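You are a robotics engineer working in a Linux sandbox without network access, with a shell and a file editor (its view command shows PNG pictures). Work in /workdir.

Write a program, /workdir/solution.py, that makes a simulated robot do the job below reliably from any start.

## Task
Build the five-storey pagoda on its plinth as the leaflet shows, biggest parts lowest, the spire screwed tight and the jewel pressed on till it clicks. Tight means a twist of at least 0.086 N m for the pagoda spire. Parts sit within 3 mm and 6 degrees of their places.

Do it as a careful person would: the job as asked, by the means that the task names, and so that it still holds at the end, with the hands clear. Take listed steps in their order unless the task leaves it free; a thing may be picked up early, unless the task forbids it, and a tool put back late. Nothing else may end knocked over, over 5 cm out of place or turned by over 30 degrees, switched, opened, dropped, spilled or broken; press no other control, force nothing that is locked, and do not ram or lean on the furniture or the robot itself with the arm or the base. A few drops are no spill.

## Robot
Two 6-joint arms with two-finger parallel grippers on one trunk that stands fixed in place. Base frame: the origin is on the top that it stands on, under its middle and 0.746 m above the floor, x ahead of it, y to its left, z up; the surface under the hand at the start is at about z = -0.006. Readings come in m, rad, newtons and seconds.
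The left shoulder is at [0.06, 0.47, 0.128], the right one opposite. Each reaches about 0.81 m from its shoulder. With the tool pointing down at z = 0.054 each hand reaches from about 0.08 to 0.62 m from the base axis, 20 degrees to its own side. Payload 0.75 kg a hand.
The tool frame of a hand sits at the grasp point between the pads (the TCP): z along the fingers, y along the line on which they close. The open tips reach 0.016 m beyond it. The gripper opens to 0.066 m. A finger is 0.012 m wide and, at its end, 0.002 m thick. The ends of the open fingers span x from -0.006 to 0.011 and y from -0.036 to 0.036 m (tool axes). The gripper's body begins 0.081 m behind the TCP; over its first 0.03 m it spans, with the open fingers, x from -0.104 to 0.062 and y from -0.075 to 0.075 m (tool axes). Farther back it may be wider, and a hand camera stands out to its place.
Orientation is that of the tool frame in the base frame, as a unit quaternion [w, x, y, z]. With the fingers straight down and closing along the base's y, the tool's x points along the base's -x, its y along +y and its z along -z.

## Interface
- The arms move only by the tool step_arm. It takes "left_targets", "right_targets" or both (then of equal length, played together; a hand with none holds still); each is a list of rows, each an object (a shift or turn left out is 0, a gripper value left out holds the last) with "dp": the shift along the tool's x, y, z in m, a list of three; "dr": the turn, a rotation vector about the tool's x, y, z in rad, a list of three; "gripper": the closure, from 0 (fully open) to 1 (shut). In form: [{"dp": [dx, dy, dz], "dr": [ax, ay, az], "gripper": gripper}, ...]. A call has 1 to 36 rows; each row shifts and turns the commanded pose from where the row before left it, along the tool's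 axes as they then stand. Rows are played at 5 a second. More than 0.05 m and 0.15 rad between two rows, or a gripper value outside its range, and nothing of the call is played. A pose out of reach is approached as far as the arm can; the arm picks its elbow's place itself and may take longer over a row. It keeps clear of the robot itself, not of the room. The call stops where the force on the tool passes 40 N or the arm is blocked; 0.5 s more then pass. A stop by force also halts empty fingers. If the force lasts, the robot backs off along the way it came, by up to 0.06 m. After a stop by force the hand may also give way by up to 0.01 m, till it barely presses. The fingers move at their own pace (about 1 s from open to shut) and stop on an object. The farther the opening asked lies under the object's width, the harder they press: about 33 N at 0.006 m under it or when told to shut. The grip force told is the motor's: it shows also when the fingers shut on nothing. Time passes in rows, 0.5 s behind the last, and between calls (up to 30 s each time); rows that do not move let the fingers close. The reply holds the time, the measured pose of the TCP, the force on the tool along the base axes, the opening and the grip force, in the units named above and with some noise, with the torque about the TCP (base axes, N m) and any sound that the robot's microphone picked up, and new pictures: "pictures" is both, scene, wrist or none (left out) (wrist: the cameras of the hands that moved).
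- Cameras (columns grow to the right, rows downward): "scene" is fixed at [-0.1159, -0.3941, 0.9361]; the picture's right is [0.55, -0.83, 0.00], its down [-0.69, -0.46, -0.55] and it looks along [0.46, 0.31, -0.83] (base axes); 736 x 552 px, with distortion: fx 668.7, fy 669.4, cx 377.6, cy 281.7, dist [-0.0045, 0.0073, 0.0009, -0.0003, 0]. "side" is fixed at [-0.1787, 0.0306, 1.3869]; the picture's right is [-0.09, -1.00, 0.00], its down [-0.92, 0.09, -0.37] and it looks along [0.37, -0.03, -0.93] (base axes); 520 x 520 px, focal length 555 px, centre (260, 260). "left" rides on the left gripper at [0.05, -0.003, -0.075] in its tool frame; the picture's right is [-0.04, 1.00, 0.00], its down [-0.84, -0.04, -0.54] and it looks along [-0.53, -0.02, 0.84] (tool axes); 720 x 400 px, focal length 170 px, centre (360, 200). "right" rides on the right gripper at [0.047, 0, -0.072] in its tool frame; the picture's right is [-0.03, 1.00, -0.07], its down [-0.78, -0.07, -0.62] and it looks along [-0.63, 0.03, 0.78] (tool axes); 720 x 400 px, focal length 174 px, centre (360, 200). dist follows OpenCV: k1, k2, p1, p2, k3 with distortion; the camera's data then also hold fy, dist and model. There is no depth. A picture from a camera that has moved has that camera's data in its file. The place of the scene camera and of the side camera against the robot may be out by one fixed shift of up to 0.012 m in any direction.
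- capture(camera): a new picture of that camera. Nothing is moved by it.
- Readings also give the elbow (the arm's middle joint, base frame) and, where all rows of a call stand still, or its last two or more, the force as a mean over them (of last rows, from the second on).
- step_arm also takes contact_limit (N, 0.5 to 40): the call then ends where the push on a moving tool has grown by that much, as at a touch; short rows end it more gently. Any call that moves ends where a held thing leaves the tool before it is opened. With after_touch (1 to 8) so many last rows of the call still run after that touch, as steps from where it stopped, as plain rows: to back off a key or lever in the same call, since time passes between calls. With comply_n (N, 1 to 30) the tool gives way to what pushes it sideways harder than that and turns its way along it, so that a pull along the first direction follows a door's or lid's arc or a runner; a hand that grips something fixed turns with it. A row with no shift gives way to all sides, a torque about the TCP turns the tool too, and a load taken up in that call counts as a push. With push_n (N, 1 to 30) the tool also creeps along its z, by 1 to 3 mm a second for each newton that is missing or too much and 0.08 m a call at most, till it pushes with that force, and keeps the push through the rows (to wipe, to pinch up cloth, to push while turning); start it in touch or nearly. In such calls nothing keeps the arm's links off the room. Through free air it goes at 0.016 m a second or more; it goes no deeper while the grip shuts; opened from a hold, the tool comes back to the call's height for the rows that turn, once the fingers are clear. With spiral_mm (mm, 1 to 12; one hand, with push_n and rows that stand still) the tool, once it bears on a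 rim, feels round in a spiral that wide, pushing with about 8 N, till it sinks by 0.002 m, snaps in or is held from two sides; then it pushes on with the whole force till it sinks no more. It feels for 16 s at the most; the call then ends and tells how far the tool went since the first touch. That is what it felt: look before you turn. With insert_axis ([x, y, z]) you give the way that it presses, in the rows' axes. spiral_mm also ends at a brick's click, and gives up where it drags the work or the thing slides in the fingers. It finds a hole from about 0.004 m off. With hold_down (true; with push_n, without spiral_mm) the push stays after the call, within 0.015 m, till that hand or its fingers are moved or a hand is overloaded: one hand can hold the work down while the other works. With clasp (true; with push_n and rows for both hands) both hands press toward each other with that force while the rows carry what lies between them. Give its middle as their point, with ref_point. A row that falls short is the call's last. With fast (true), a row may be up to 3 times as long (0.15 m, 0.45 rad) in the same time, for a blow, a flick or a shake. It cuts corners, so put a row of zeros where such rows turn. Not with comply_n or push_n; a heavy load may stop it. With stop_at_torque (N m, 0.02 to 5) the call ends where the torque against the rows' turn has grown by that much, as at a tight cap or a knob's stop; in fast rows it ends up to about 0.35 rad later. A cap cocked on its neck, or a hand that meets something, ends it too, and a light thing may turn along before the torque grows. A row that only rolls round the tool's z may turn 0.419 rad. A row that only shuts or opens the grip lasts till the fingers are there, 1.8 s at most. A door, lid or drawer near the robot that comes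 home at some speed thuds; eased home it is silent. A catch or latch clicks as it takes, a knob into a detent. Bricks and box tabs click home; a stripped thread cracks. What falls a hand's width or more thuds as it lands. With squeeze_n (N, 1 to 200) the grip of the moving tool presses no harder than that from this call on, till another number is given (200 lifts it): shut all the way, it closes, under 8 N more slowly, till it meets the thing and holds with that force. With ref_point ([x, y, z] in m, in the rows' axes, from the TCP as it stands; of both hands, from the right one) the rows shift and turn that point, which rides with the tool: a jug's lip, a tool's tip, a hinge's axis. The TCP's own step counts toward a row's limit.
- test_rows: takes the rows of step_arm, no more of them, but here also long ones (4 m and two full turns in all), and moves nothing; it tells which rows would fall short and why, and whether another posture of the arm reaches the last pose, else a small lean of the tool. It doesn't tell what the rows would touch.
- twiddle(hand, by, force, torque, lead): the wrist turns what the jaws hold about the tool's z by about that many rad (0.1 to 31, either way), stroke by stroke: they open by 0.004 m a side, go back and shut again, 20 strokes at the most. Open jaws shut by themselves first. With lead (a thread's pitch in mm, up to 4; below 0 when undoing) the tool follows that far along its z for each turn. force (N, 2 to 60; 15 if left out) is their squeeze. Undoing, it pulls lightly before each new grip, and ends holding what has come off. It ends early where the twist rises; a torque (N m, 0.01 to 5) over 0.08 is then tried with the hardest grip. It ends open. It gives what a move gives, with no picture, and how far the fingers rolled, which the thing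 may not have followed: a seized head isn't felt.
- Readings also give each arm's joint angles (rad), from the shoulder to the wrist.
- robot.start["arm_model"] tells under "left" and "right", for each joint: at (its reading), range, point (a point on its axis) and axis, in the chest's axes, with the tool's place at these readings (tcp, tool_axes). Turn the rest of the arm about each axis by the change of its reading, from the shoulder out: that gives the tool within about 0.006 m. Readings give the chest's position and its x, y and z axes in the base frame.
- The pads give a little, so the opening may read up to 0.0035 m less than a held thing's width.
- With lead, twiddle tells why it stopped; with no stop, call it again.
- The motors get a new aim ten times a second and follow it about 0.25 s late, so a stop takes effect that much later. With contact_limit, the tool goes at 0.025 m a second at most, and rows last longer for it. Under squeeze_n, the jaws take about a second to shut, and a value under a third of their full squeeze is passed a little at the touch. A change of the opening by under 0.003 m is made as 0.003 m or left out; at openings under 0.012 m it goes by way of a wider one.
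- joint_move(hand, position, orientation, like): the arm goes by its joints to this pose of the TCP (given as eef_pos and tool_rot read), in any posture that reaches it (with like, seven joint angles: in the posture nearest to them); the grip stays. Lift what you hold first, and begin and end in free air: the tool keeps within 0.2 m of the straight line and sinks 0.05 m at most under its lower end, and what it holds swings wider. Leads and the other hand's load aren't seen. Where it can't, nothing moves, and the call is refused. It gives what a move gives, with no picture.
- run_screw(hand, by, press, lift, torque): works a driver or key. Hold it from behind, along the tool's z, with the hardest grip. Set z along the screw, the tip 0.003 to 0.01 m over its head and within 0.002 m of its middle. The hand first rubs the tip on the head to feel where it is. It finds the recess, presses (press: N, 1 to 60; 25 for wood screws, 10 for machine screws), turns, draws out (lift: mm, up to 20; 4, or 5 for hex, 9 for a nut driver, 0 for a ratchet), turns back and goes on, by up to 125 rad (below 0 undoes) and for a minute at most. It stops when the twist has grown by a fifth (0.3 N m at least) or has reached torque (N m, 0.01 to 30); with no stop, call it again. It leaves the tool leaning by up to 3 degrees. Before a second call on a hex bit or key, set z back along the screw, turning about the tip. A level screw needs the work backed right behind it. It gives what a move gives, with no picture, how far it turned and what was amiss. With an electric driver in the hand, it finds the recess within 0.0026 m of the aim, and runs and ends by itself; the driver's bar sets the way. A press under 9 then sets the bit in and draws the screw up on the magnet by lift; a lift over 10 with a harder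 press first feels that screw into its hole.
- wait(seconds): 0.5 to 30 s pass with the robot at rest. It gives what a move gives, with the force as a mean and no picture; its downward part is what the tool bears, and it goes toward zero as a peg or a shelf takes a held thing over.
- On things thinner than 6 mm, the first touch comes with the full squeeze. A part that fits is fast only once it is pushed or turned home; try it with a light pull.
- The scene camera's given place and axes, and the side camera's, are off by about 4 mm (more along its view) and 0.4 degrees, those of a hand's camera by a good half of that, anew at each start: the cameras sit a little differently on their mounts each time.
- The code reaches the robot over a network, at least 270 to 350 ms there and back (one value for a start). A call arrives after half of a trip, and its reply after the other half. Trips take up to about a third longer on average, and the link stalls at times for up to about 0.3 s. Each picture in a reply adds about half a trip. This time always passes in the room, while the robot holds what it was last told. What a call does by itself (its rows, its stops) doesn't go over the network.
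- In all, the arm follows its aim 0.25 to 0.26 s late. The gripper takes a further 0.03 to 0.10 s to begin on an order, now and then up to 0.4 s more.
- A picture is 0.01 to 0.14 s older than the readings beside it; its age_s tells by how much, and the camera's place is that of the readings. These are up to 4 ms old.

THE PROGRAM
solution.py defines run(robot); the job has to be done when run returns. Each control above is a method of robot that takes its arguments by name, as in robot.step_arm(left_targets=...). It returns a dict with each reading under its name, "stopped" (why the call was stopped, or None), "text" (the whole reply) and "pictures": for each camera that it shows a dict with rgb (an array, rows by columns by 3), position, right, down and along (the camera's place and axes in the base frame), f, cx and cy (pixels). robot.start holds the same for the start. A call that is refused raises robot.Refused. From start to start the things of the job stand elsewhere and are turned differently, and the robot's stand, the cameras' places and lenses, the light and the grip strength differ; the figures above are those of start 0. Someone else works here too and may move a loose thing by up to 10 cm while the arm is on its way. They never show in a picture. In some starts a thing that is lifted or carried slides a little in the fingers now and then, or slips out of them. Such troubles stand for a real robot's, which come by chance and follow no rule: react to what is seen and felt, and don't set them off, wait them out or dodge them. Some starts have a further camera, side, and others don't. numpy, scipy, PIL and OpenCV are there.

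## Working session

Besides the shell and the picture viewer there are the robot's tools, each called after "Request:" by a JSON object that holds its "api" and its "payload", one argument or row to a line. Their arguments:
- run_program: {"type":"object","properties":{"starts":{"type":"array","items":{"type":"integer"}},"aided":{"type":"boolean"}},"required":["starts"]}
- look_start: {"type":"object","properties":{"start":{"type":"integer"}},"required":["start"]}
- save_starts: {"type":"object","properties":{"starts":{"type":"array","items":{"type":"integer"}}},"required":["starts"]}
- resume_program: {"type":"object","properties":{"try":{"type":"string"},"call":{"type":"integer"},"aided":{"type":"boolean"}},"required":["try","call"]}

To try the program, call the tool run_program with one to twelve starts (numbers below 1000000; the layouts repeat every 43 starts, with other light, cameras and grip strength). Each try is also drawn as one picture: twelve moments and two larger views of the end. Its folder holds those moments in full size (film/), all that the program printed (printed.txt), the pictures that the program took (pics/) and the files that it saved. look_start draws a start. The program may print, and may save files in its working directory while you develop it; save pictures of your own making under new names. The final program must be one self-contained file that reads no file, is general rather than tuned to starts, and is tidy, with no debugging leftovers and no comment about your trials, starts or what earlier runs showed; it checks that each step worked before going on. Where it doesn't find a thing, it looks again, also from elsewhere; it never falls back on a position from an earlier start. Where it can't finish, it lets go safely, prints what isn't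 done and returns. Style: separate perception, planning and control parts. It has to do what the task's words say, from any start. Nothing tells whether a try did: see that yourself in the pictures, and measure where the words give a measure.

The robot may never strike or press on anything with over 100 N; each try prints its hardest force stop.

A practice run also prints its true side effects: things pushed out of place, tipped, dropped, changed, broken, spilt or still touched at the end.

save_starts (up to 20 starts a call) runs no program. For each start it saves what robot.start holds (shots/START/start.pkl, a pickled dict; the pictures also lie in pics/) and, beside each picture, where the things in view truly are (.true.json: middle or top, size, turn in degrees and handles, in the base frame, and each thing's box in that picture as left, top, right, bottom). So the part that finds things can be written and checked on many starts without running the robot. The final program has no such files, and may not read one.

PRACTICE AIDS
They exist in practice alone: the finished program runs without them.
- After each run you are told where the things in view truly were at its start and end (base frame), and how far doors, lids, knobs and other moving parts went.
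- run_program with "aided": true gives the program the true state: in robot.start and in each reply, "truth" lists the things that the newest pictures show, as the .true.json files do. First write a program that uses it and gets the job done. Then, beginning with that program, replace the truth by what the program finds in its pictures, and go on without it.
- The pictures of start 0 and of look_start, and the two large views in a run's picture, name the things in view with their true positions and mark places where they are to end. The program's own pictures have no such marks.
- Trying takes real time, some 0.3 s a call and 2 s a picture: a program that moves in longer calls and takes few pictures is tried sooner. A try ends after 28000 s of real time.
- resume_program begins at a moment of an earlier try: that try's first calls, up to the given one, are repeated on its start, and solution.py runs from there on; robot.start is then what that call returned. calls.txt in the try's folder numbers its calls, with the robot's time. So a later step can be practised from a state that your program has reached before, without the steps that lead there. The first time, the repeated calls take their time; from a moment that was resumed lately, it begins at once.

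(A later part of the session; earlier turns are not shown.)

```bash
cd /workdir && cat src/45_grips.py src/40_plan.py
```

```text
# ======================================================================================================
# Planning: grips, places, screwing strokes and the press
# ======================================================================================================

TIP_CORNERS = np.array([[-0.001, 0, 0.0165], [0.009, 0, 0.0165]])
PAD_MIDDLE = shift([0.003, 0, 0.008])
PRESS_TILT = -70 * DEG  # lays the backs of the shut fingers level
PRESS_POINT = frame(pointing(0, PRESS_TILT).T, [-0.0055, 0, 0.004])
STAND_OFF = shift(-0.05 * Z)

Pick = namedtuple("Pick", "cost hand grip gap interim", defaults=(np.inf, None, None, None, None))
Strokes = namedtuple("Strokes", "hand tilt first middle last")


def stance(estimate, part):
    """A part's pose with nothing arbitrary in it: a round part has its y axis level, and stands or lies flat."""
    pose = estimate.pose(part)
    if not part.round:
        return pose
    slope = angle(pose[:3, 2], Z)
    if part is JEWEL and abs(slope - np.pi / 2) < 25 * DEG:
        slope = np.pi / 2
    rotation = turn(Z * heading(pose[:3, 2])) @ turn(Y * slope) if slope > 30 * DEG else None
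    return frame(rotation, estimate.middle(part)) @ shift(-part.shape.middle * estimate.scale)


def yaws_of(part, pose=np.eye(4)):
    """The ways round in which the fingers can take a part in some pose."""
    lying = pose[2, 2] < 0.8
    return np.arange(0, 360, 180 if lying and part.round else 15 if part.round else 90) * DEG


def opening(estimate, part):
    return min(FULL_GAP, part.hold_width * estimate.scale + (0.012 if part.round else 0.016))


def lifted(tool):
    return shift(0.05 * Z) @ tool


def peg_height(estimate):
    """How far the peg, stud or pin that takes the next part stands out over its seat."""
    tops = [apply(estimate.pose(part), Z * part.height * estimate.scale)[2] for part in estimate.tower]
    return max(tops) - estimate.seat()[2, 3]


def screwing_pose(estimate, yaw, tilt):
    return frame(pointing(yaw, tilt), apply(estimate.pose(SPIRE), Z * 0.028 * estimate.scale)) @ inverse(PAD_MIDDLE)


def pressing_pose(estimate, yaw):
    return frame(turn(Z * yaw), apply(estimate.pose(JEWEL), Z * JEWEL.height * estimate.scale)) @ inverse(PRESS_POINT)


class Planner:
    """Chooses how to handle one part. With `whim` the choices vary, so that a retry differs from the last try.
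    `permits(hand, tool, gap)` tells whether the robot lets a hand come that near to itself, and `snags` are
    places at which a fingertip may have been stopped."""

    def __init__(self, estimate, part, whim=0, permits=lambda hand, tool, gap: True, snags=()):
        self.estimate, self.part, self.permits, self.snags = estimate, part, permits, snags
        self.whim, self.random = min(whim, 2) * 0.4, np.random.default_rng(whim)
        self.around = {hand: Surroundings(estimate, hand, (part, *HANDS)) for hand in HANDS}
        self.boards, self.gap, self.seat_costs = estimate.boards(), opening(estimate, part), {}

    def effort(self, hand, tools, gap):
        return self.around[hand].effort(tools, gap) + self.whim * self.random.random()

    def square_grip(self, yaw, tilt):
        """The pads take a storey's peg or a roof's balcony, as low down as they can."""
        roof = self.part.kind == "roof"
        grip = frame(pointing(yaw, tilt)) @ shift([-0.003, 0, -0.013 if roof else -0.006])
        lowest = self.part.hold_low * self.estimate.scale + (0.5 * MM if roof else 3 * MM)
        return abs(tilt) * (2 if tilt > 0 else 3), shift(Z * (lowest - apply(grip, TIP_CORNERS)[:, 2].min())) @ grip

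    def snagging(self, blades):
        """How likely the fingers are to come down on a board, or where they have been stopped before."""
        nearness = 0.0025 - distance_to(self.boards, blades + 0.002 * Z).min()
        before = [norm(blades - snag, axis=1).min() for snag in self.snags]
        return 2 * np.clip(nearness / MM, 0, 6) + 2 * np.exp(-np.square(before) / 0.004 ** 2).sum()

    def round_grip(self, pose, rotation, height, gap):
        """The pads take a round part across its axis at some height, reaching as far past it as the ground lets them."""
        underside = apply(pose @ self.estimate.sized, self.part.shape.points)[:, 2].min()
        choices, forward = [(np.inf, None)], pose[:3, :3] @ rotation[:, 2]
        for aside in 0, -2.5 * MM, 2.5 * MM:
            grip = frame(rotation, Z * height * self.estimate.scale) @ shift(X * aside - TIP_CORNERS.mean(0))
            blades = apply(pose @ grip, blade_ends(gap))
            deepest = min(5.5 * MM, (blades[:, 2].min() - underside - 0.5 * MM) / max(0.2, -forward[2]))
            choices += [(4 * MM / bite + bool(aside) + self.snagging(blades + bite * forward), grip @ shift(Z * bite))
                        for bite in np.arange(deepest, 2 * MM, -MM)]
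        return min(choices, key=lambda entry: entry[0])

    def grips(self, pose):
        """The ways to hold the part in some pose, as (cost, tilt in degrees, the tool in the part's axes)."""
        tilts = (30, 45, 60, 75, 90) if self.part.round else (0, 15, 30, 45, 60, 75)
        for tilt, yaw in itertools.product(sorted({*tilts, *-np.array(tilts)}), yaws_of(self.part, pose)):
            if self.part.round:
                height = (self.part.hold_low + self.part.hold_high) / 2
                cost, grip = self.round_grip(pose, pointing(yaw, tilt * DEG), height, self.gap)
                yield cost + abs(abs(tilt) - 45) / 45, tilt, grip
            elif abs(tilt) <= 45 or self.part.kind == "storey":
                cost, grip = self.square_grip(yaw, tilt * DEG)
                yield cost, tilt, grip

    def seat(self, hand, grip):
        """The easiest way round to put the part on the tower with some grip: (cost, yaw)."""
        above, choices = shift(Z * (peg_height(self.estimate) + 0.02)), []
        for yaw in yaws_of(self.part):
            tool = self.estimate.seat(yaw) @ grip
            choices.append((self.effort(hand, [tool, above @ tool, tool @ STAND_OFF], self.gap + 0.01), yaw))
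        return min(choices)

    def approach(self, hand, tool, gap):
        """The effort of getting to a grip and away with the part."""
        effort = self.effort(hand, [tool, tool @ STAND_OFF, lifted(tool)], gap)
        return effort + np.exp((0.15 - norm(apply(tool, -0.04 * Z) - self.estimate.links[hand].foot)) / 0.02)

    def direct_pick(self, pose):
        """The best grip that takes the part from some pose straight to the tower."""
        best = Pick()
        for (cost, tilt, grip), hand in itertools.product(sorted(self.grips(pose), key=lambda entry: entry[0]), HANDS):
            if cost < best.cost:
                cost += self.approach(hand, pose @ grip, self.gap)
            if cost < best.cost:
                if (hand, tilt) not in self.seat_costs:
                    self.seat_costs[hand, tilt] = self.seat(hand, grip)[0]
                cost += self.seat_costs[hand, tilt]
            if cost < best.cost and self.permits(hand, pose @ grip, self.gap):
                best = Pick(cost, hand, grip, self.gap)
        return best

    def makeshift_grips(self, pose):
        """Grips that only have to carry the part, as (cost, grip, gap). Of a part that doesn't stand, a storey's
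        walls will do, and a round part may be taken askew."""
        part, scale = self.part, self.estimate.scale
        if pose[2, 2] > 0.8:
            yield from ((cost, grip, self.gap) for cost, _, grip in self.grips(pose))
        elif part.kind == "storey":
            for yaw, tilt in box(yaws_of(part), np.arange(-165, 180, 15) * DEG):
                grip = frame(pointing(yaw, tilt), Z * 0.6 * part.seat * scale) @ inverse(PAD_MIDDLE)
                yield 2 * angle((pose @ grip)[:3, 2], -Z), grip, min(FULL_GAP, part.width * scale + 0.014)
        else:
            height = part.shape.middle[2] if part is JEWEL else (part.hold_low + part.hold_high) / 2
            for skew, tilt, room in box(np.arange(0, 360, 15) * DEG, np.arange(-60, 61, 15) * DEG, (0.012, 0.005)):
                if part is JEWEL or abs(np.sin(skew)) < 0.6:
                    gap = round(part.hold_width * scale + 0.006 * min(1, 1.5 * abs(np.sin(skew))) + room, 3)
                    rotation = pose[:3, :3].T @ pointing(heading(pose[:, 2]) + skew, tilt)
                    cost, grip = self.round_grip(pose, rotation, height, gap)
                    yield cost + abs(tilt) + abs(np.sin(skew)) + 3 * np.sin(2 * skew) ** 2 + 0.006 / room, grip, gap

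    def relay_pick(self, pose):
        """The best grip that takes the part to an interim place from which it can go to the tower."""
        picks = [Pick(2 + cost + self.approach(hand, pose @ grip, gap), hand, grip, gap)
                 for (cost, grip, gap), hand in itertools.product(self.makeshift_grips(pose), HANDS) if cost < np.inf]
        picks = (pick for pick in sorted(picks, key=lambda pick: pick.cost)
                 if pick.cost < np.inf and self.permits(pick.hand, pose @ pick.grip, pick.gap))
        for pick in itertools.islice(picks, 3):
            places = itertools.islice(self.resting_places(pick.hand, pick.grip, pose), 12)
            cost, interim = min(((self.direct_pick(place).cost + 0.05 * rank, place) for rank, place in
                                 enumerate(places)), key=lambda entry: entry[0], default=(np.inf, None))
            if cost < np.inf:
                return pick._replace(interim=interim)
        return Pick()

    def pick(self):
        """How to take the part: straight to the tower or, where that is hard, to an interim place."""
        pose = stance(self.estimate, self.part)
        direct = self.direct_pick(pose)
        return direct if direct.cost < 5 else min(direct, self.relay_pick(pose), key=lambda pick: pick.cost)

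    def resting_places(self, hand, grip, pose):
        """Poses on free, level ground in which a hand can lay the part down the way that it lies in `pose`."""
        part, cloud = self.part, self.around[hand].cloud
        spots = np.array(box(np.arange(0.12, 0.45, 0.02), np.arange(-0.4, 0.41, 0.02)))
        room = cKDTree(cloud[:, :2]).query(spots)[0] - part.shape.radius
        order = np.argsort(0.2 * norm(spots - pose[:2, 3], axis=1) + 0.1 * np.abs(spots[:, 1]) - np.minimum(room, 0.06))
        tried = np.zeros((0, 2))
        for spot in spots[order][room[order] > 0.01]:
            patch = np.insert(spot + lattice(7) * (0.8 * part.shape.radius + 0.02), 2, self.estimate.table, axis=1)
            ground = self.estimate.table + BOARD_HEIGHT * (distance_to(self.boards, patch) < 0)
            if np.ptp(ground) > 0 or (norm(tried - spot, axis=1) < 0.07).any():
                continue
            tried, choices = np.vstack([tried, spot]), []
            for yaw in np.arange(0, 360, 30) * DEG:
                laid = frame(turn(Z * yaw) @ pose[:3, :3], [*spot, 0]) @ shift(-part.shape.middle)
                laid = shift(Z * (ground[0] - apply(laid @ self.estimate.sized, part.shape.points)[:, 2].min())) @ laid
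                choices.append((self.effort(hand, [laid @ grip, lifted(laid @ grip)], self.gap), laid))
            yield from (laid for cost, laid in sorted(choices, key=lambda entry: entry[0])[:3] if cost < np.inf)

    def strokes(self):
        """The hand, the tilt and the headings of the tool that give the longest clockwise strokes on the spire."""
        choices = []
        for hand, tilt in itertools.product(HANDS, np.array([20, 30, 40, 50]) * DEG):
            middle = self.around[hand].outward(self.estimate.middle(SPIRE))

            def easy(yaw):
                return self.around[hand].effort([screwing_pose(self.estimate, yaw, tilt)], 0.05) < 1.5

            ends = [[middle, *itertools.takewhile(easy, middle + side * np.arange(0, 66, 5) * DEG)][-1]
                    for side in (1, -1)]
            if ends[0] - ends[1] > 45 * DEG:
                effort = self.effort(hand, [screwing_pose(self.estimate, yaw, tilt) for yaw in ends], 0.05)
                choices.append((ends[1] - ends[0] + abs(tilt - 30 * DEG) + 0.5 * effort,
                                Strokes(hand, tilt, ends[0], middle, ends[1])))
        return min(choices)[1] if choices else None

    def press(self):
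        """The hand and the heading of the tool for pressing on the jewel: (cost, hand, yaw)."""
        tools = {yaw: pressing_pose(self.estimate, yaw) for yaw in np.arange(0, 360, 10) * DEG}
        return min((self.effort(hand, [tool, shift(0.02 * Z) @ tool @ STAND_OFF], 0), hand, yaw)
                   for hand in HANDS for yaw, tool in tools.items())
# ======================================================================================================
# Planning: clearances and routes
# ======================================================================================================

FULL_GAP = 0.066
JOINT_LEVERS = np.array([0.5, 0.5, 0.45, 0.3, 0.3, 0.25])  # turn a joint's angle into a length of way
TWIST_LEVERS = np.array([1, 1, 1, 0.15, 0.15, 0.15])
GAZE = unit(np.array([-0.12, 0, 1]))  # from a hand camera to the middle of what the fingers leave open
PALM = Shape([(box((-45, 64), (-79, 79), (-150, -78)), ROBOT), (box((-125, -45), (-45, 45), (-160, -76)), ROBOT)])
LEAFLET_ZONE = Shape([(box((410, 800), (-380, 380), (0,)) + box((600, 800), (-380, 380), (265,)), PAPER)])


def pointing(yaw, tilt=0.0):
    """The tool's axes with the fingers down, then tilted toward the heading `yaw`, the camera going under."""
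    return turn(Z * yaw) @ turn(Y * (np.pi - tilt))


def other_hand(hand):
    return HANDS[hand == "left"]


class Surroundings:
    """What one arm has to keep clear of, as a cloud of points. `but` names parts and hands to leave out."""

    def __init__(self, estimate, hand, but=()):
        self.estimate, self.hand, self.link = estimate, hand, estimate.links[hand]
        self.low = np.maximum(self.link.limits[:, 0] + 0.1, [-2.4, -1.3, 0.5, -2.4, 0.25, -9])
        self.high = np.minimum(self.link.limits[:, 1] - 0.1, [2.4, 9, 2.9, 2.4, 9, 9])
        things = list({"leaflet": (LEAFLET_ZONE, np.eye(4)), **estimate.fixtures}.values())
        things += [(part.bulk, estimate.pose(part) @ estimate.sized) for part in estimate.known()
                   if part not in but and estimate.holders.get(part) != hand]
        clouds, other = [apply(pose, skin(shape)) for shape, pose in things], other_hand(hand)
        if other not in but:
            elbow, _, wrist, _ = estimate.links[other].chain(estimate.joints[other])[1][2:]
            clouds += [apply(estimate.tool(other), skin(shape)) for shape in (PALM, make_fingers(FULL_GAP))]
            clouds.append(np.linspace(elbow, wrist, 20))
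        self.cloud = np.vstack(clouds)
        self.tree = cKDTree(self.cloud)

    def outward(self, place):
        return heading(place - self.link.shoulder)

    def reach(self, tool):
        """Joint angles for a pose of the tool, well inside the arm's range, or None."""
        joints = self.estimate.joints_for(self.hand, tool)
        return joints if joints is not None and ((joints > self.low) & (joints < self.high)).all() else None

    def clearance(self, joints, gap, load=None):
        """The least distance to anything of the arm, its fingers and the part that they hold."""
        estimate = self.estimate
        tool, pivots, _ = self.link.chain(joints + estimate.values[self.hand, "offset"])
        tool = twist(estimate.values[self.hand, "base"]) @ tool
        bodies = [(PALM, tool), (make_fingers(round(gap, 3)), tool)]
        if load:
            bodies.append((load.bulk, tool @ estimate.values[load] @ estimate.sized))
        least = min(0.04, apply(tool, PALM.points)[:, 2].min() - estimate.table - BOARD_HEIGHT)
        for shape, pose in bodies:
            near = self.cloud[self.tree.query_ball_point(apply(pose, shape.middle), shape.radius + 0.03)]
            if len(near):
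                least = min(least, shape.distance(apply(np.linalg.inv(pose), near)).min())
        arm = np.vstack([np.linspace(pivots[2], pivots[4], 15), np.linspace(pivots[4], apply(tool, -0.14 * Z), 4)])
        return min(least, self.tree.query(arm, distance_upper_bound=0.08)[0].min() - 0.04)

    def effort(self, tools, gap, load=None):
        """How awkward and how cramped the worst of some poses of the tool is; infinite if one can't be taken."""
        postures = [self.reach(tool) for tool in tools]
        if any(joints is None for joints in postures):
            return np.inf
        room, postures = min(self.clearance(joints, gap, load) for joints in postures), np.array(postures)
        margins = np.minimum(postures - self.low, self.high - postures)
        strain = np.exp(-margins / 0.15).sum(1) + np.abs(postures) @ [0, 0, 0, 0.15, 0, 0.1]
        return strain.max() + 4 * MM / room if room > 2 * MM else np.inf

    def route(self, goal):
        """Joint angles to pass on the way to `goal`: the shortest clear way of a few, else the clearest."""
        estimate = self.estimate
        start, gap, load = estimate.joints[self.hand], estimate.gaps[self.hand], estimate.held_by(self.hand)
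        ends = self.clearance(start, gap, load), self.clearance(goal, gap, load)
        paths = [np.array([start, *out, *back[::-1], goal])
                 for out, back in itertools.product(self.escapes(start), self.escapes(goal))]
        best = -np.inf, None
        for path in sorted(paths, key=lambda path: norm(np.diff(path, axis=0) * JOINT_LEVERS, axis=1).sum()):
            marks = np.r_[0, np.cumsum(norm(np.diff(path, axis=0) * JOINT_LEVERS, axis=1) + 1e-9)]
            spare = np.inf
            for gone in np.arange(0.01, marks[-1], 0.02):
                wanted = min(0.025, ends[0] + 0.1 * gone - 0.003, ends[1] + 0.1 * (marks[-1] - gone) - 0.003)
                joints = np.array([np.interp(gone, marks, column) for column in path.T])
                lowest = self.link.forward(joints)[2, 3] - estimate.table - 0.04
                over_table = lowest + max(0, 0.06 - 0.5 * min(gone, marks[-1] - gone)) - (0.04 if load else 0)
                spare = min(spare, self.clearance(joints, gap, load) - wanted, over_table)
                if spare < best[0]:
                    break
            best = max(best, (spare, path[1:]), key=lambda entry: entry[0])
            if spare > 0:
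                break
        return best[1] if best[0] > -0.015 else None

    def escapes(self, joints):
        """Ways out of a posture: none, straight up, and up and then toward or away from the shoulder."""
        tool, ways = self.estimate.tool(self.hand, joints), [[]]
        inward = unit((self.link.shoulder - tool[:3, 3]) * [1, 1, 0])
        for up, back in itertools.product((0.02, 0.06, 0.12, 0.2, 0.3), (0, 0.06, 0.15, -0.1)):
            way = [self.reach(shift(Z * min(up, 0.04)) @ tool), self.reach(shift(Z * up + inward * back) @ tool)]
            if way[1] is not None:
                ways.append([stop for stop in way if stop is not None])
        return ways

    def peek(self, tool, picture):
        """A pose near `tool` from which the camera sees the tower's top past the part in the fingers."""
        estimate, gap, top = self.estimate, self.estimate.gaps[self.hand], self.estimate.tower[-1]
        load, to_camera = estimate.held_by(self.hand), inverse(estimate.values[self.hand, "mount"])
        blinds = [(make_fingers(gap), to_camera), (load.bulk, to_camera @ estimate.values[load] @ estimate.sized)]

        def drawback(offset):
            seen = to_camera @ inverse(shift(offset) @ tool) @ estimate.pose(top)
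            return 3 * norm(offset) - picture.exposure(top.bulk, seen, blinds)

        stops = (shift(offset) @ tool for offset in sorted(0.12 * np.c_[lattice(9), np.zeros(81)], key=drawback))
        return next((stop for stop in stops if self.effort([stop, between(stop, tool, 0.5)], gap, load) < 2), tool)

    def viewpoint(self, target, distance, yaw, tilt, lowest):
        """Joint angles from which the camera sees a target, as near to the given yaw and tilt as can be."""
        estimate = self.estimate
        eye, load = estimate.values[self.hand, "mount"][:3, 3], estimate.held_by(self.hand)
        changes = sorted(box(range(-180, 180, 15), range(-40, 70, 10)), key=lambda c: abs(c[0]) + 2 * abs(c[1]))
        for more_yaw, more_tilt in np.array(changes) * DEG:
            tool = frame(pointing(yaw + more_yaw, tilt + more_tilt), target) @ shift(-eye - distance * GAZE)
            joints = self.reach(tool) if tool[2, 3] > estimate.table + lowest else None
            if joints is not None and self.clearance(joints, FULL_GAP, load) > 0.02:
                return joints
        return None
```

```bash
cd /workdir && cat dev/harness.py dev/wrapper.py dev/pk.py dev/qv.py dev/ed.py build.sh; cat runs/046_start349/say.txt | tail -80
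```

```text
from rig import *
import gzip,traceback,resource
PX=[None]
def say(*a):
    px=PX[0]; print(' ',*a,file=px.f,flush=True); print(px.n,*a,file=open('say.txt','a'))
def err(E,p):
    T=PX[0].T
    if tname(p) not in T or p not in E.values: return ''
    t=T[tname(p)]; return '%s%s %.0f/%d'%(short(p),((E.middle(p)-t['centre'])*1000).round(1),angle(E.pose(p)[:3,2],Z)/DEG,t['tilt'])
def wrapm(cls,name,after=None,before=None):
    f=getattr(cls,name)
    def g(s,*a,**k):
        if before: before(s,*a,**k)
        r=f(s,*a,**k)
        if after: after(s,r,*a,**k)
        return r
    g.__name__=name; setattr(cls,name,g)
def seen(S): return ' '.join('%s:%d/%d'%(short(p),q*10,c) for p,(q,c) in S.seen.items())
def pre_follow(S,focus=()):
    pic=S.picture; px=PX[0]
    with gzip.open('v%03d.pk'%px.n,'wb',1) as f:
        shot=dict(px.last['pictures'][S.hand]); g=pic.rgb.reshape(-1,3).sum(0,dtype=float)/shot['rgb'].reshape(-1,3).sum(0); shot['rgb']=cv2.imencode('.png',shot['rgb'])[1]
        pickle.dump((S.estimate,S.hand,shot,g,pic.table_warmth,focus),f)
def post_follow(S,r,focus=()): say('look',S.hand[0],seen(S),'|',*[err(S.estimate,p)+('' if p in S.seen else ' UNSEEN') for p in focus])
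wrapm(Sight,'follow_all',post_follow,pre_follow)
wrapm(Sight,'search',lambda S,r,parts,doubted=(): say('search',*[err(S.estimate,p) or short(p) for p in parts if p in S.seen],'| not',*[short(p) for p in parts if p not in S.seen]))
wrapm(Arm,'settle',lambda A,r,goal,al,carried=np.eye(4),tries=5: say('settle',(A.miss(goal,carried)*1000).round(1),'b %.1f'%A.bearing))
wrapm(Arm,'lower',lambda A,r,goal,carried,*a: say('lower',(A.miss(goal,carried)*1000).round(1),'b %.1f'%A.bearing))
wrapm(Arm,'press',lambda A,r,goal,carried,*a: say('press',(A.miss(goal,carried)*1000).round(1),A.lift,A.sounds))
wrapm(Planner,'pick',lambda P,k: say('pick',k.hand and (round(k.cost,1),k.hand,round(np.arctan2(-k.grip[2,0],-k.grip[2,2])/DEG),round(k.gap*1000),k.interim is not None and k.interim[:3,3])))
wrapm(Arm,'permits',lambda A,r,g: say('permits',r))
wrapm(Finisher,'inspect',lambda s,r,*a: say('inspect',*tw(s.estimate)))
wrapm(Planner,'strokes',lambda P,k: say('strokes',k and (k.hand,np.array(k[1:])/DEG)))
wrapm(Stacker,'take',lambda s,r,part,pick,**k: say('held',(untwist(s.estimate.values[part]@pick.grip)*1000).round(1),'gap',round((s.estimate.gaps[pick.hand]-part.hold_width*s.estimate.scale)*1000,1)))
def tw(E):
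    T=PX[0].T; return np.round([E.winding(p)/DEG for p in ROOFS]),[round(wrap(T[tname(p)]['yaw']-T['pagoda plinth']['yaw'],90)) for p in PARTS[1:11] if T],T and (T['pagoda plinth']['yaw'],T['pagoda spire']['yaw'],T['pagoda spire']['foot_top_z']),'h %.1f'%((E.pose(SPIRE)[2,3]-E.pose(ROOFS[4])[2,3]-ROOFS[4].seat*E.scale)*1000)
wrapm(Finisher,'stroke',lambda s,r,k,h,t: say('stroke',np.diff(h)/DEG,t,r))
wrapm(Finisher,'watch',lambda s,r,*a: say('watch',*tw(s.estimate)))
def post_survey(s,r,*a):
    E=s.estimate; say('scale %.3f'%E.scale,s.body.gains,s.body.table_warmths,*[err(E,p)+';' for p in PARTS]); L=E.fixtures['leaflet'][1]; say('leaflet',apply(L,X*.096),heading(L[:,0])/DEG-90,PX[0].T.get('pagoda leaflet'))
wrapm(Scout,'survey',post_survey)
def pre_attempt(s,name,action,*a):
    say('STEP',name,*a,'t',PX[0].__dict__.get('last',{}).get('time_s')); pickle.dump((PX[0],(s,)),gzip.open('c%03d.ck'%PX[0].n,'wb',1))
    if STOP[0] and STOP[0] in name: raise KeyboardInterrupt
wrapm(Job,'attempt',None,pre_attempt)
STOP=[None]
def lprint(*a): say('PRINT',*a); print(PX[0].n,*[str(x)[-70:] for x in a])
lib.print=lprint
def go(robot,ck=None,stop=None):
    STOP[0]=stop; t0=time.time()
    if ck:
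        px,(job,)=pickle.load(gzip.open('/workdir/runs/'+ck+'.ck')); n,T=px.n,px.T; px.__init__(robot); px.n=n; px.T={**T,**px.T}; PX[0]=px
    else: PX[0]=px=Proxy(robot); job=Job(px)
    try: job.work()
    except KeyboardInterrupt: pass
    except Exception: say(traceback.format_exc()); print(traceback.format_exc()[-300:])
    print(px.n,'calls %.0f min cpu %.0f s %d MB'%((time.time()-t0)/60,time.process_time(),resource.getrusage(0).ru_maxrss/1000))
import sys; sys.path.insert(0,'/workdir/dev')
from harness import *
def run(robot): go(robot)
from du import *
import gzip
def pk(run,n):
    E,h,shot,g,w,focus=pickle.load(gzip.open(glob.glob('/workdir/runs/%s/v%03d.pk'%(run,n))[0])); shot['rgb']=cv2.imdecode(shot['rgb'],1)
    return Sight(E,h,Picture(shot,g,w)),focus
from pk import *
def qshot(S,p,size=330):
    E=S.estimate; M=inverse(E.camera(S.hand))@E.pose(p)@E.sized; pic=S.picture
    u=pic.project(apply(M,p.shape.points)); c=(u.min(0)+u.max(0))/2; w=min(400,np.ptp(u,axis=0).max()*1.3+10); z=size/w
    im=cv2.warpAffine(np.clip(pic.rgb,0,255).astype(np.uint8),np.c_[np.eye(2)*z,size/2-c*z],(size,size),flags=cv2.INTER_CUBIC)
    o=pic.outline(p.shape,M,S.things([p]),6/z)
    if len(o.points):
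        px=pic.project(apply(M,o.points)); off,sure=pic.find_edges(px,o,2)
        for v,a,b in zip(((px-c)*z+size/2).round().astype(int),off,sure): cv2.circle(im,tuple(map(int,v)),1,(0,0,255) if b<=.15 else (255,0,255) if abs(a)>1 else (0,255,0),-1)
    cv2.putText(im,short(p)+' %.2f/%d'%S.seen.get(p,(0,0)),(2,12),0,.45,(255,255,0)); return im
if __name__=='__main__':
    ims=[]
    for a in sys.argv[1:]:
        if 'start' in a: run=a; continue
        n,names=a.split(':'); S,f=pk(run,int(n)); S.follow_all(f)
        for p in PARTS:
            if short(p) in names.split(',') and p in S.estimate.values: ims.append(qshot(S,p)); cv2.putText(ims[-1],run[9:]+':'+n,(2,324),0,.45,(255,255,0))
    save('s.png',grid(ims,4))
import glob
def ed(key,*pairs):
    f=glob.glob('/workdir/src/%s*.py'%key)[0]; s=open(f).read()
    for a,b in zip(pairs[::2],pairs[1::2]):
        assert s.count(a)==1,(key,s.count(a),a); s=s.replace(a,b)
    open(f,'w').write(s)
def span(key,a,b,new):
    "replace from a up to (not including) b"
    f=glob.glob('/workdir/src/%s*.py'%key)[0]; s=open(f).read(); assert s.count(a)==1,(key,s.count(a),a); i=s.index(a); j=s.index(b,i+1) if b else len(s)
    open(f,'w').write(s[:i]+new+s[j:])
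#!/bin/bash
# joins src/*.py into lib.py (dev import) ; "final" also writes solution.py
cd /workdir; python3 - "$@" <<'P'
import glob,sys
s='\n\n'.join(open(f).read() for f in sorted(glob.glob('src/*.py')))
open('dev/lib.py','w').write(s)
if 'final' in sys.argv: open('solution.py','w').write(s)
P
972 permits True
972 pick (np.float64(7.1), 'right', -101, 31, array([ 0.18, -0.33,  0.02]))
975 look r  | je[ 4.6  5.3 11.5] 102/90 UNSEEN
975 search | not
975 PRINT Trying to put the jewel on: the jewel is not where it was.
975 STEP free the hands t 2558.2
977 STEP put the jewel on 7 t 2562.7
980 look r ro4:9/0 sp:8/0 | sp[2.2 0.8 2. ] 0/0
982 look r ro4:9/2 sp:9/0 | sp[2.2 0.8 2. ] 0/0
985 look r ro0:7/0 pl:8/4 ro1:7/0 st0:9/0 |  UNSEEN
985 search | not je
987 look r ro1:9/1 |
987 search | not
989 look r ro0:8/0 pl:9/2 ro1:8/0 st0:9/0 |  UNSEEN
989 search | not je
991 look r  |  UNSEEN
991 search | not je
993 look r ro0:7/0 pl:9/0 ro2:6/1 |  UNSEEN
993 search je[0.2 0.7 9.2] 91/90 | not
995 look r pl:9/1 je:6/2 | je[-0.1  1.7  1.3] 92/90
995 search je[-0.1  1.7  1.3] 92/90 | not
997 permits False
998 permits False
1000 permits False
1002 permits False
1003 permits False
1004 permits False
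1006 permits True
1007 permits True
1008 permits True
1009 permits True
1010 permits True
1011 permits True
1012 permits True
1013 permits True
1014 permits True
1015 permits False
1016 permits True
1017 permits False
1018 permits True
1019 permits True
1020 permits True
1021 permits True
1022 permits True
1022 pick (np.float64(9.3), 'right', 23, 24, array([ 0.11, -0.22,  0.01]))
1025 look r  | je[-0.4  2.1  3.7] 93/90 UNSEEN
1025 search | not
1025 PRINT Trying to put the jewel on: the jewel is not where it was.
1025 STEP free the hands t 2652.4
1027 STEP put the jewel on 8 t 2656.9
1030 look r ro4:8/0 sp:9/0 | sp[2.3 1.1 2. ] 0/0
1032 look r ro4:9/0 sp:9/0 | sp[2.3 1.  2. ] 0/0
1034 look r pl:10/0 st0:9/0 |  UNSEEN
1034 search | not je
1036 look r ro3:6/0 |
1036 search | not
1038 look r pl:10/0 |  UNSEEN
1038 search je[-0.2  1.4  2.9] 85/90 | not
1040 look r pl:10/0 je:7/0 | je[-0.1  1.4  1.4] 83/90
1040 search je[-0.1  1.4  1.4] 83/90 | not
1042 permits True
1043 permits True
1044 permits True
1045 permits True
1046 permits True
1047 permits True
1048 permits True
1049 permits True
1050 permits True
1051 permits True
1052 permits True
1053 permits True
1054 permits True
1054 pick (np.float64(7.4), 'right', -21, 24, array([ 0.17, -0.3 ,  0.02]))
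1057 look r  | je[0.1 1.2 4.6] 83/90 UNSEEN
1057 search | not
1057 PRINT Trying to put the jewel on: the jewel is not where it was.
1057 STEP free the hands t 2711.7
1059 STEP clear the hands right t 2716.2
1060 PRINT Not done: put the jewel on; press the jewel till it clicks; inspect the pagoda.
```

```bash
cd /workdir && grep -n "STEP\|PRINT\|je\[\|pick\|held" runs/046_start349/say.txt | sed -n '/put the jewel on 0/,$p' | cut -c1-170 | head -90; cd dev && python3 qv.py 046_start349 646:je 834:je 896:je 936:je 975:je 1025:je 1057:je 1040:je
```

```text
283:462 STEP put the jewel on 0 t 1131.0
365:555 search je[1.2 2.7 6.1] 102/90 | not
366:558 look r  | je[1.2 2.7 6.1] 102/90 UNSEEN
368:560 look r je:7/0 | je[1.4 2.1 3.5] 90/90
369:560 search je[1.4 2.1 3.5] 90/90 | not
406:599 pick (np.float64(12.6), 'right', -105, 24, array([ 0.11, -0.24,  0.01]))
407:602 look r je:7/2 | je[0.9 2.7 3.8] 93/90
410:604 look r je:7/0 | je[0.9 2.8 3.8] 94/90
414:610 PRINT Trying to put the jewel on: the jewel slipped out of the fingers.
415:610 STEP free the hands t 1534.0
416:612 STEP put the jewel on 1 t 1538.5
420:621 search je[1.8 6.  8.4] 95/90 | not
421:623 look r ro0:7/1 pl:9/1 ro1:7/0 ro2:9/0 st0:8/0 | je[1.8 6.  8.4] 95/90 UNSEEN
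422:623 search je[0.2 1.7 3.8] 94/90 | not
442:643 pick (np.float64(8.0), 'right', -120, 24, array([ 0.11, -0.24,  0.01]))
443:646 look r  | je[0.2 1.7 4. ] 94/90 UNSEEN
445:646 PRINT Trying to put the jewel on: the jewel is not where it was.
446:646 STEP free the hands t 1594.3
447:648 STEP put the jewel on 2 t 1598.8
600:819 PRINT Trying to put the jewel on: the jewel was not found.
601:819 STEP free the hands t 2255.9
602:821 STEP put the jewel on 3 t 2261.7
608:830 search je[1.7 5.8 9.4] 103/90 | not
609:832 look r ro0:9/0 pl:9/2 ro1:8/0 st0:9/0 | je[1.7 5.9 9.4] 103/90 UNSEEN
611:834 look r ro0:9/0 pl:9/2 ro1:7/0 | je[1.7 5.9 9.4] 103/90 UNSEEN
632:856 pick (np.float64(6.6), 'right', -109, 31, array([ 0.19, -0.33,  0.02]))
633:859 look r  | je[1.7 5.9 9.4] 103/90 UNSEEN
635:859 PRINT Trying to put the jewel on: the jewel is not where it was.
636:859 STEP free the hands t 2329.0
637:861 STEP put the jewel on 4 t 2333.5
647:874 search je[-0.3  3.2  0.8] 95/90 | not
648:876 look r  | je[-0.3  3.2  0.8] 95/90 UNSEEN
650:878 look r  | je[-0.3  3.2  0.8] 95/90 UNSEEN
666:893 pick (np.float64(7.9), 'right', -120, 24, array([ 0.17, -0.3 ,  0.02]))
667:896 look r  | je[1.4 1.  4. ] 94/90 UNSEEN
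669:896 PRINT Trying to put the jewel on: the jewel is not where it was.
670:896 STEP free the hands t 2406.3
671:898 STEP put the jewel on 5 t 2410.8
681:912 search je[-0.5  3.   0.6] 95/90 | not
682:914 look r  | je[-0.5  3.   0.6] 95/90 UNSEEN
684:916 look r  | je[-0.5  3.   0.6] 95/90 UNSEEN
702:933 pick (np.float64(8.2), 'right', -26, 24, array([ 0.17, -0.3 ,  0.02]))
703:936 look r  | je[1.3 0.8 4. ] 94/90 UNSEEN
705:936 PRINT Trying to put the jewel on: the jewel is not where it was.
706:936 STEP free the hands t 2492.5
707:938 STEP put the jewel on 6 t 2497.0
711:946 search je[ 4.6  5.3 11.5] 102/90 | not
712:948 look r ro0:7/0 pl:9/1 ro1:6/0 st0:8/0 | je[ 4.6  5.3 11.5] 102/90 UNSEEN
714:950 look r  | je[ 4.6  5.3 11.5] 102/90 UNSEEN
736:972 pick (np.float64(7.1), 'right', -101, 31, array([ 0.18, -0.33,  0.02]))
737:975 look r  | je[ 4.6  5.3 11.5] 102/90 UNSEEN
739:975 PRINT Trying to put the jewel on: the jewel is not where it was.
740:975 STEP free the hands t 2558.2
741:977 STEP put the jewel on 7 t 2562.7
753:993 search je[0.2 0.7 9.2] 91/90 | not
754:995 look r pl:9/1 je:6/2 | je[-0.1  1.7  1.3] 92/90
755:995 search je[-0.1  1.7  1.3] 92/90 | not
779:1022 pick (np.float64(9.3), 'right', 23, 24, array([ 0.11, -0.22,  0.01]))
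780:1025 look r  | je[-0.4  2.1  3.7] 93/90 UNSEEN
782:1025 PRINT Trying to put the jewel on: the jewel is not where it was.
783:1025 STEP free the hands t 2652.4
784:1027 STEP put the jewel on 8 t 2656.9
792:1038 search je[-0.2  1.4  2.9] 85/90 | not
793:1040 look r pl:10/0 je:7/0 | je[-0.1  1.4  1.4] 83/90
794:1040 search je[-0.1  1.4  1.4] 83/90 | not
808:1054 pick (np.float64(7.4), 'right', -21, 24, array([ 0.17, -0.3 ,  0.02]))
809:1057 look r  | je[0.1 1.2 4.6] 83/90 UNSEEN
811:1057 PRINT Trying to put the jewel on: the jewel is not where it was.
812:1057 STEP free the hands t 2711.7
813:1059 STEP clear the hands right t 2716.2
814:1060 PRINT Not done: put the jewel on; press the jewel till it clicks; inspect the pagoda.
```

View /workdir/view/s.png

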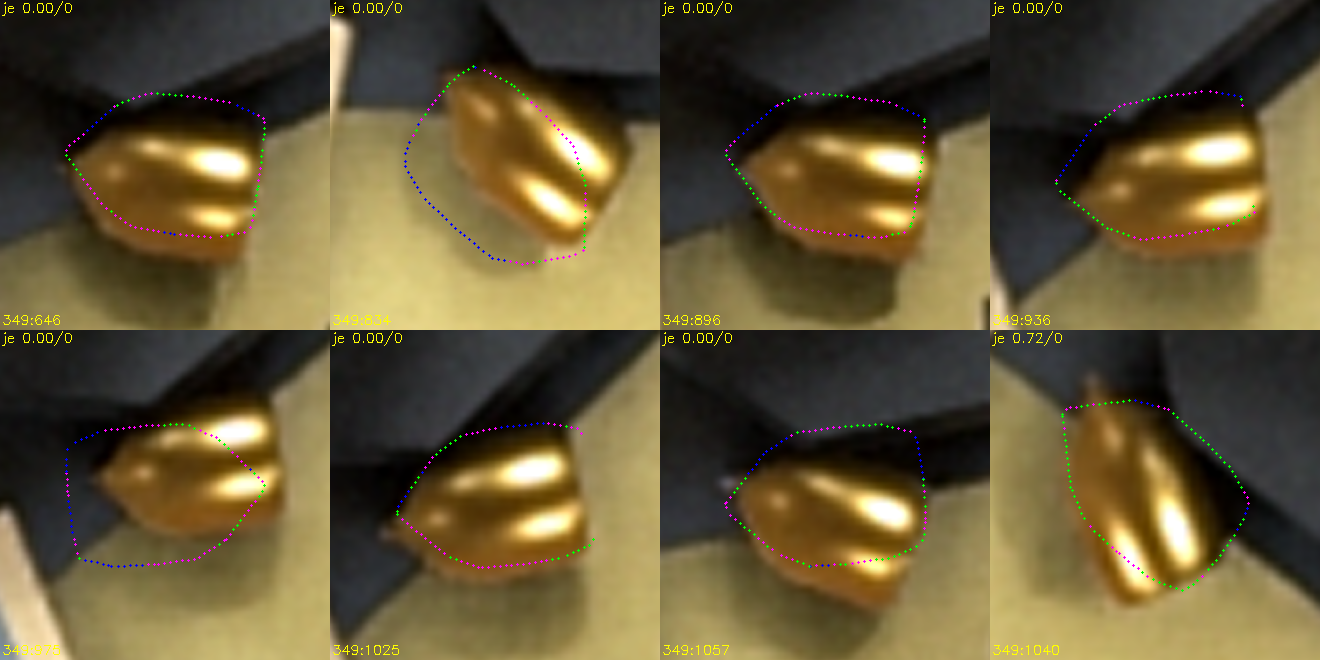

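```bash
cd /workdir && cat dev/rig.py dev/du.py | head -120; ls dev; nproc; free -g | head -2; du -sh runs
```

```text
import sys,os,pickle,time; sys.path[:0]=['/workdir/dev']
from du import *
class Proxy:
    "counts calls, keeps truth"
    def __init__(s,robot): s.r=robot; s.start=robot.start; s.Refused=robot.Refused; s.n=0; s.T={t['name']:t for t in robot.start.get('truth',[])}; s.f=open('trace.txt','a')
    def __getstate__(s): return dict(n=s.n,T=s.T)
    def __setstate__(s,d): s.__dict__.update(d)
    def __getattr__(s,k):
        if k.startswith('_') or k=='r': raise AttributeError(k)
        def f(**kw):
            t0=time.time(); r=getattr(s.r,k)(**kw); t1=time.time(); tt='[%.1f+%.1f]'%(t0-s.__dict__.get('t',t0),t1-t0); s.t=t1; s.n+=1; s.T.update({t['name']:t for t in r.get('truth',[])}); s.last=r
            ex={a:b for a,b in r.items() if not a.startswith(('left_','right_','chest')) and 'joints allow' not in a and a not in ('text','truth','pictures','time_s') and b is not None}
            h=kw.get('hand') or ('left' if 'left_targets' in kw else 'right')
            print(s.n,tt,r.get('time_s'),k[:4],h[0],len(kw.get(h+'_targets',[])),{a:b for a,b in kw.items() if 'targets' not in a},*[r.get(h+x) for x in ('_eef_pos','_ft_force','_wrist_torque','_finger_gap','_grip_force')],ex,file=s.f,flush=True); s.ex=ex
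            return r
        return f
def keep(name,px,*obj): pickle.dump((px,obj),open(name+'.ck','wb')); print('CK',name,px.n)
def restore(path,robot):
    px,obj=pickle.load(open('/workdir/runs/'+path+'.ck','rb')); n,T=px.n,px.T; px.__init__(robot); px.n=n; px.T={**T,**px.T}; return (px,*obj)
import sys,os; os.environ['OMP_NUM_THREADS']=os.environ['OPENBLAS_NUM_THREADS']='1'; sys.path[:0]=['/workdir','/workdir/dev']
from lib import *; import lib
from tools_sheet import load,truth,save,grid,zoom,rd,crop
import pickle,time,glob
np.set_printoptions(precision=2,suppress=True,linewidth=200)
def tname(p): return {'plinth':'pagoda plinth','spire':'pagoda spire','jewel':'spire jewel'}.get(p.name) or p.name.replace(' ',' pagoda ')
BY={p.name:p for p in PARTS}
def draw(pic,things,z=2,only=None,cols=None):
    im=zoom(np.clip(pic.rgb,0,255).astype(np.uint8),z)
    for i,(s,M) in enumerate(things):
        if only is not None and i not in only: continue
        o=pic.outline(s,M,things[:i]+things[i+1:],3/z)
        u=np.round((pic.project(apply(M,o.points))+0.5)*z-0.5).astype(int)
        im[u[:,1],u[:,0]]=cols[i] if cols else (0,255,0)
    return im
def campose(p): return frame_of_axes([p['right'],p['down'],p['along']],p['position'])
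def tpose(t,part,s):
    R=turn(Z*t['yaw']*DEG); return frame(R,np.array(t['centre'])-[0,0,part.height*s/2])
def short(p): return p.kind[:2]+(str((STOREYS+ROOFS).index(p)%5) if p.kind in('storey','roof') else '')
def shot(S,p,size=220,pose=None):
    E=S.estimate; M=(inverse(E.camera(S.hand))@E.pose(p) if pose is None else pose)@E.sized; pic=S.picture
    u=pic.project(apply(M,p.shape.points)); c=(u.min(0)+u.max(0))/2; w=min(400,np.ptp(u,axis=0).max()*1.3+10); z=size/w
    im=cv2.warpAffine(np.clip(pic.rgb,0,255).astype(np.uint8),np.c_[np.eye(2)*z,size/2-c*z],(size,size),flags=cv2.INTER_CUBIC)
    o=pic.outline(p.shape,M,S.things([p]),4/z); v=np.clip(((pic.project(apply(M,o.points))-c)*z+size/2).round().astype(int),0,size-1); im[v[:,1],v[:,0]]=(0,255,0)
    cv2.putText(im,short(p)+' %.2f/%d'%S.seen.get(p,(0,0)),(2,12),0,.45,(255,255,0)); return im
import copyreg
def _part(n): return BY[n]
copyreg.pickle(Part,lambda p:(_part,(p.name,)))
def _compat(cls,**defaults):
    def ss(s,d): s.__dict__.update({k:f() for k,f in defaults.items()}); s.__dict__.update(d)
    cls.__setstate__=ss
_compat(Estimate,conviction=Counter); _compat(Stacker,snags=list); _compat(Scout,kit=lambda:np.array([.3,-.2,0]))
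__pycache__
ba0.py
ba1.py
dbg.py
dims.py
du.py
ed.py
edge.py
ex.py
exp_jewel.py
faces.py
feas.py
feas2.py
felt.py
final_040.py
fing.py
fit0.py
flip.py
harness.py
jb.py
jb2.py
job0.py
jw.py
kin0.py
lib.py
lib_old.py
lows.py
pk.py
pl.py
probe.py
probe2.py
probe3.py
probe4.py
probe5.py
probe6.py
probe7.py
qv.py
raw.py
rig.py
screen.npy
screen.py
show.py
spq.py
src_037
src_old
t1.py
t10.py
t2.py
t3.py
t4.py
t5.py
t6.py
t7.py
t8.py
t9.py
tight.py
wrapper.py
2
               total        used        free      shared  buff/cache   available
Mem:               3           0           3           0           0           3
12G	runs
```

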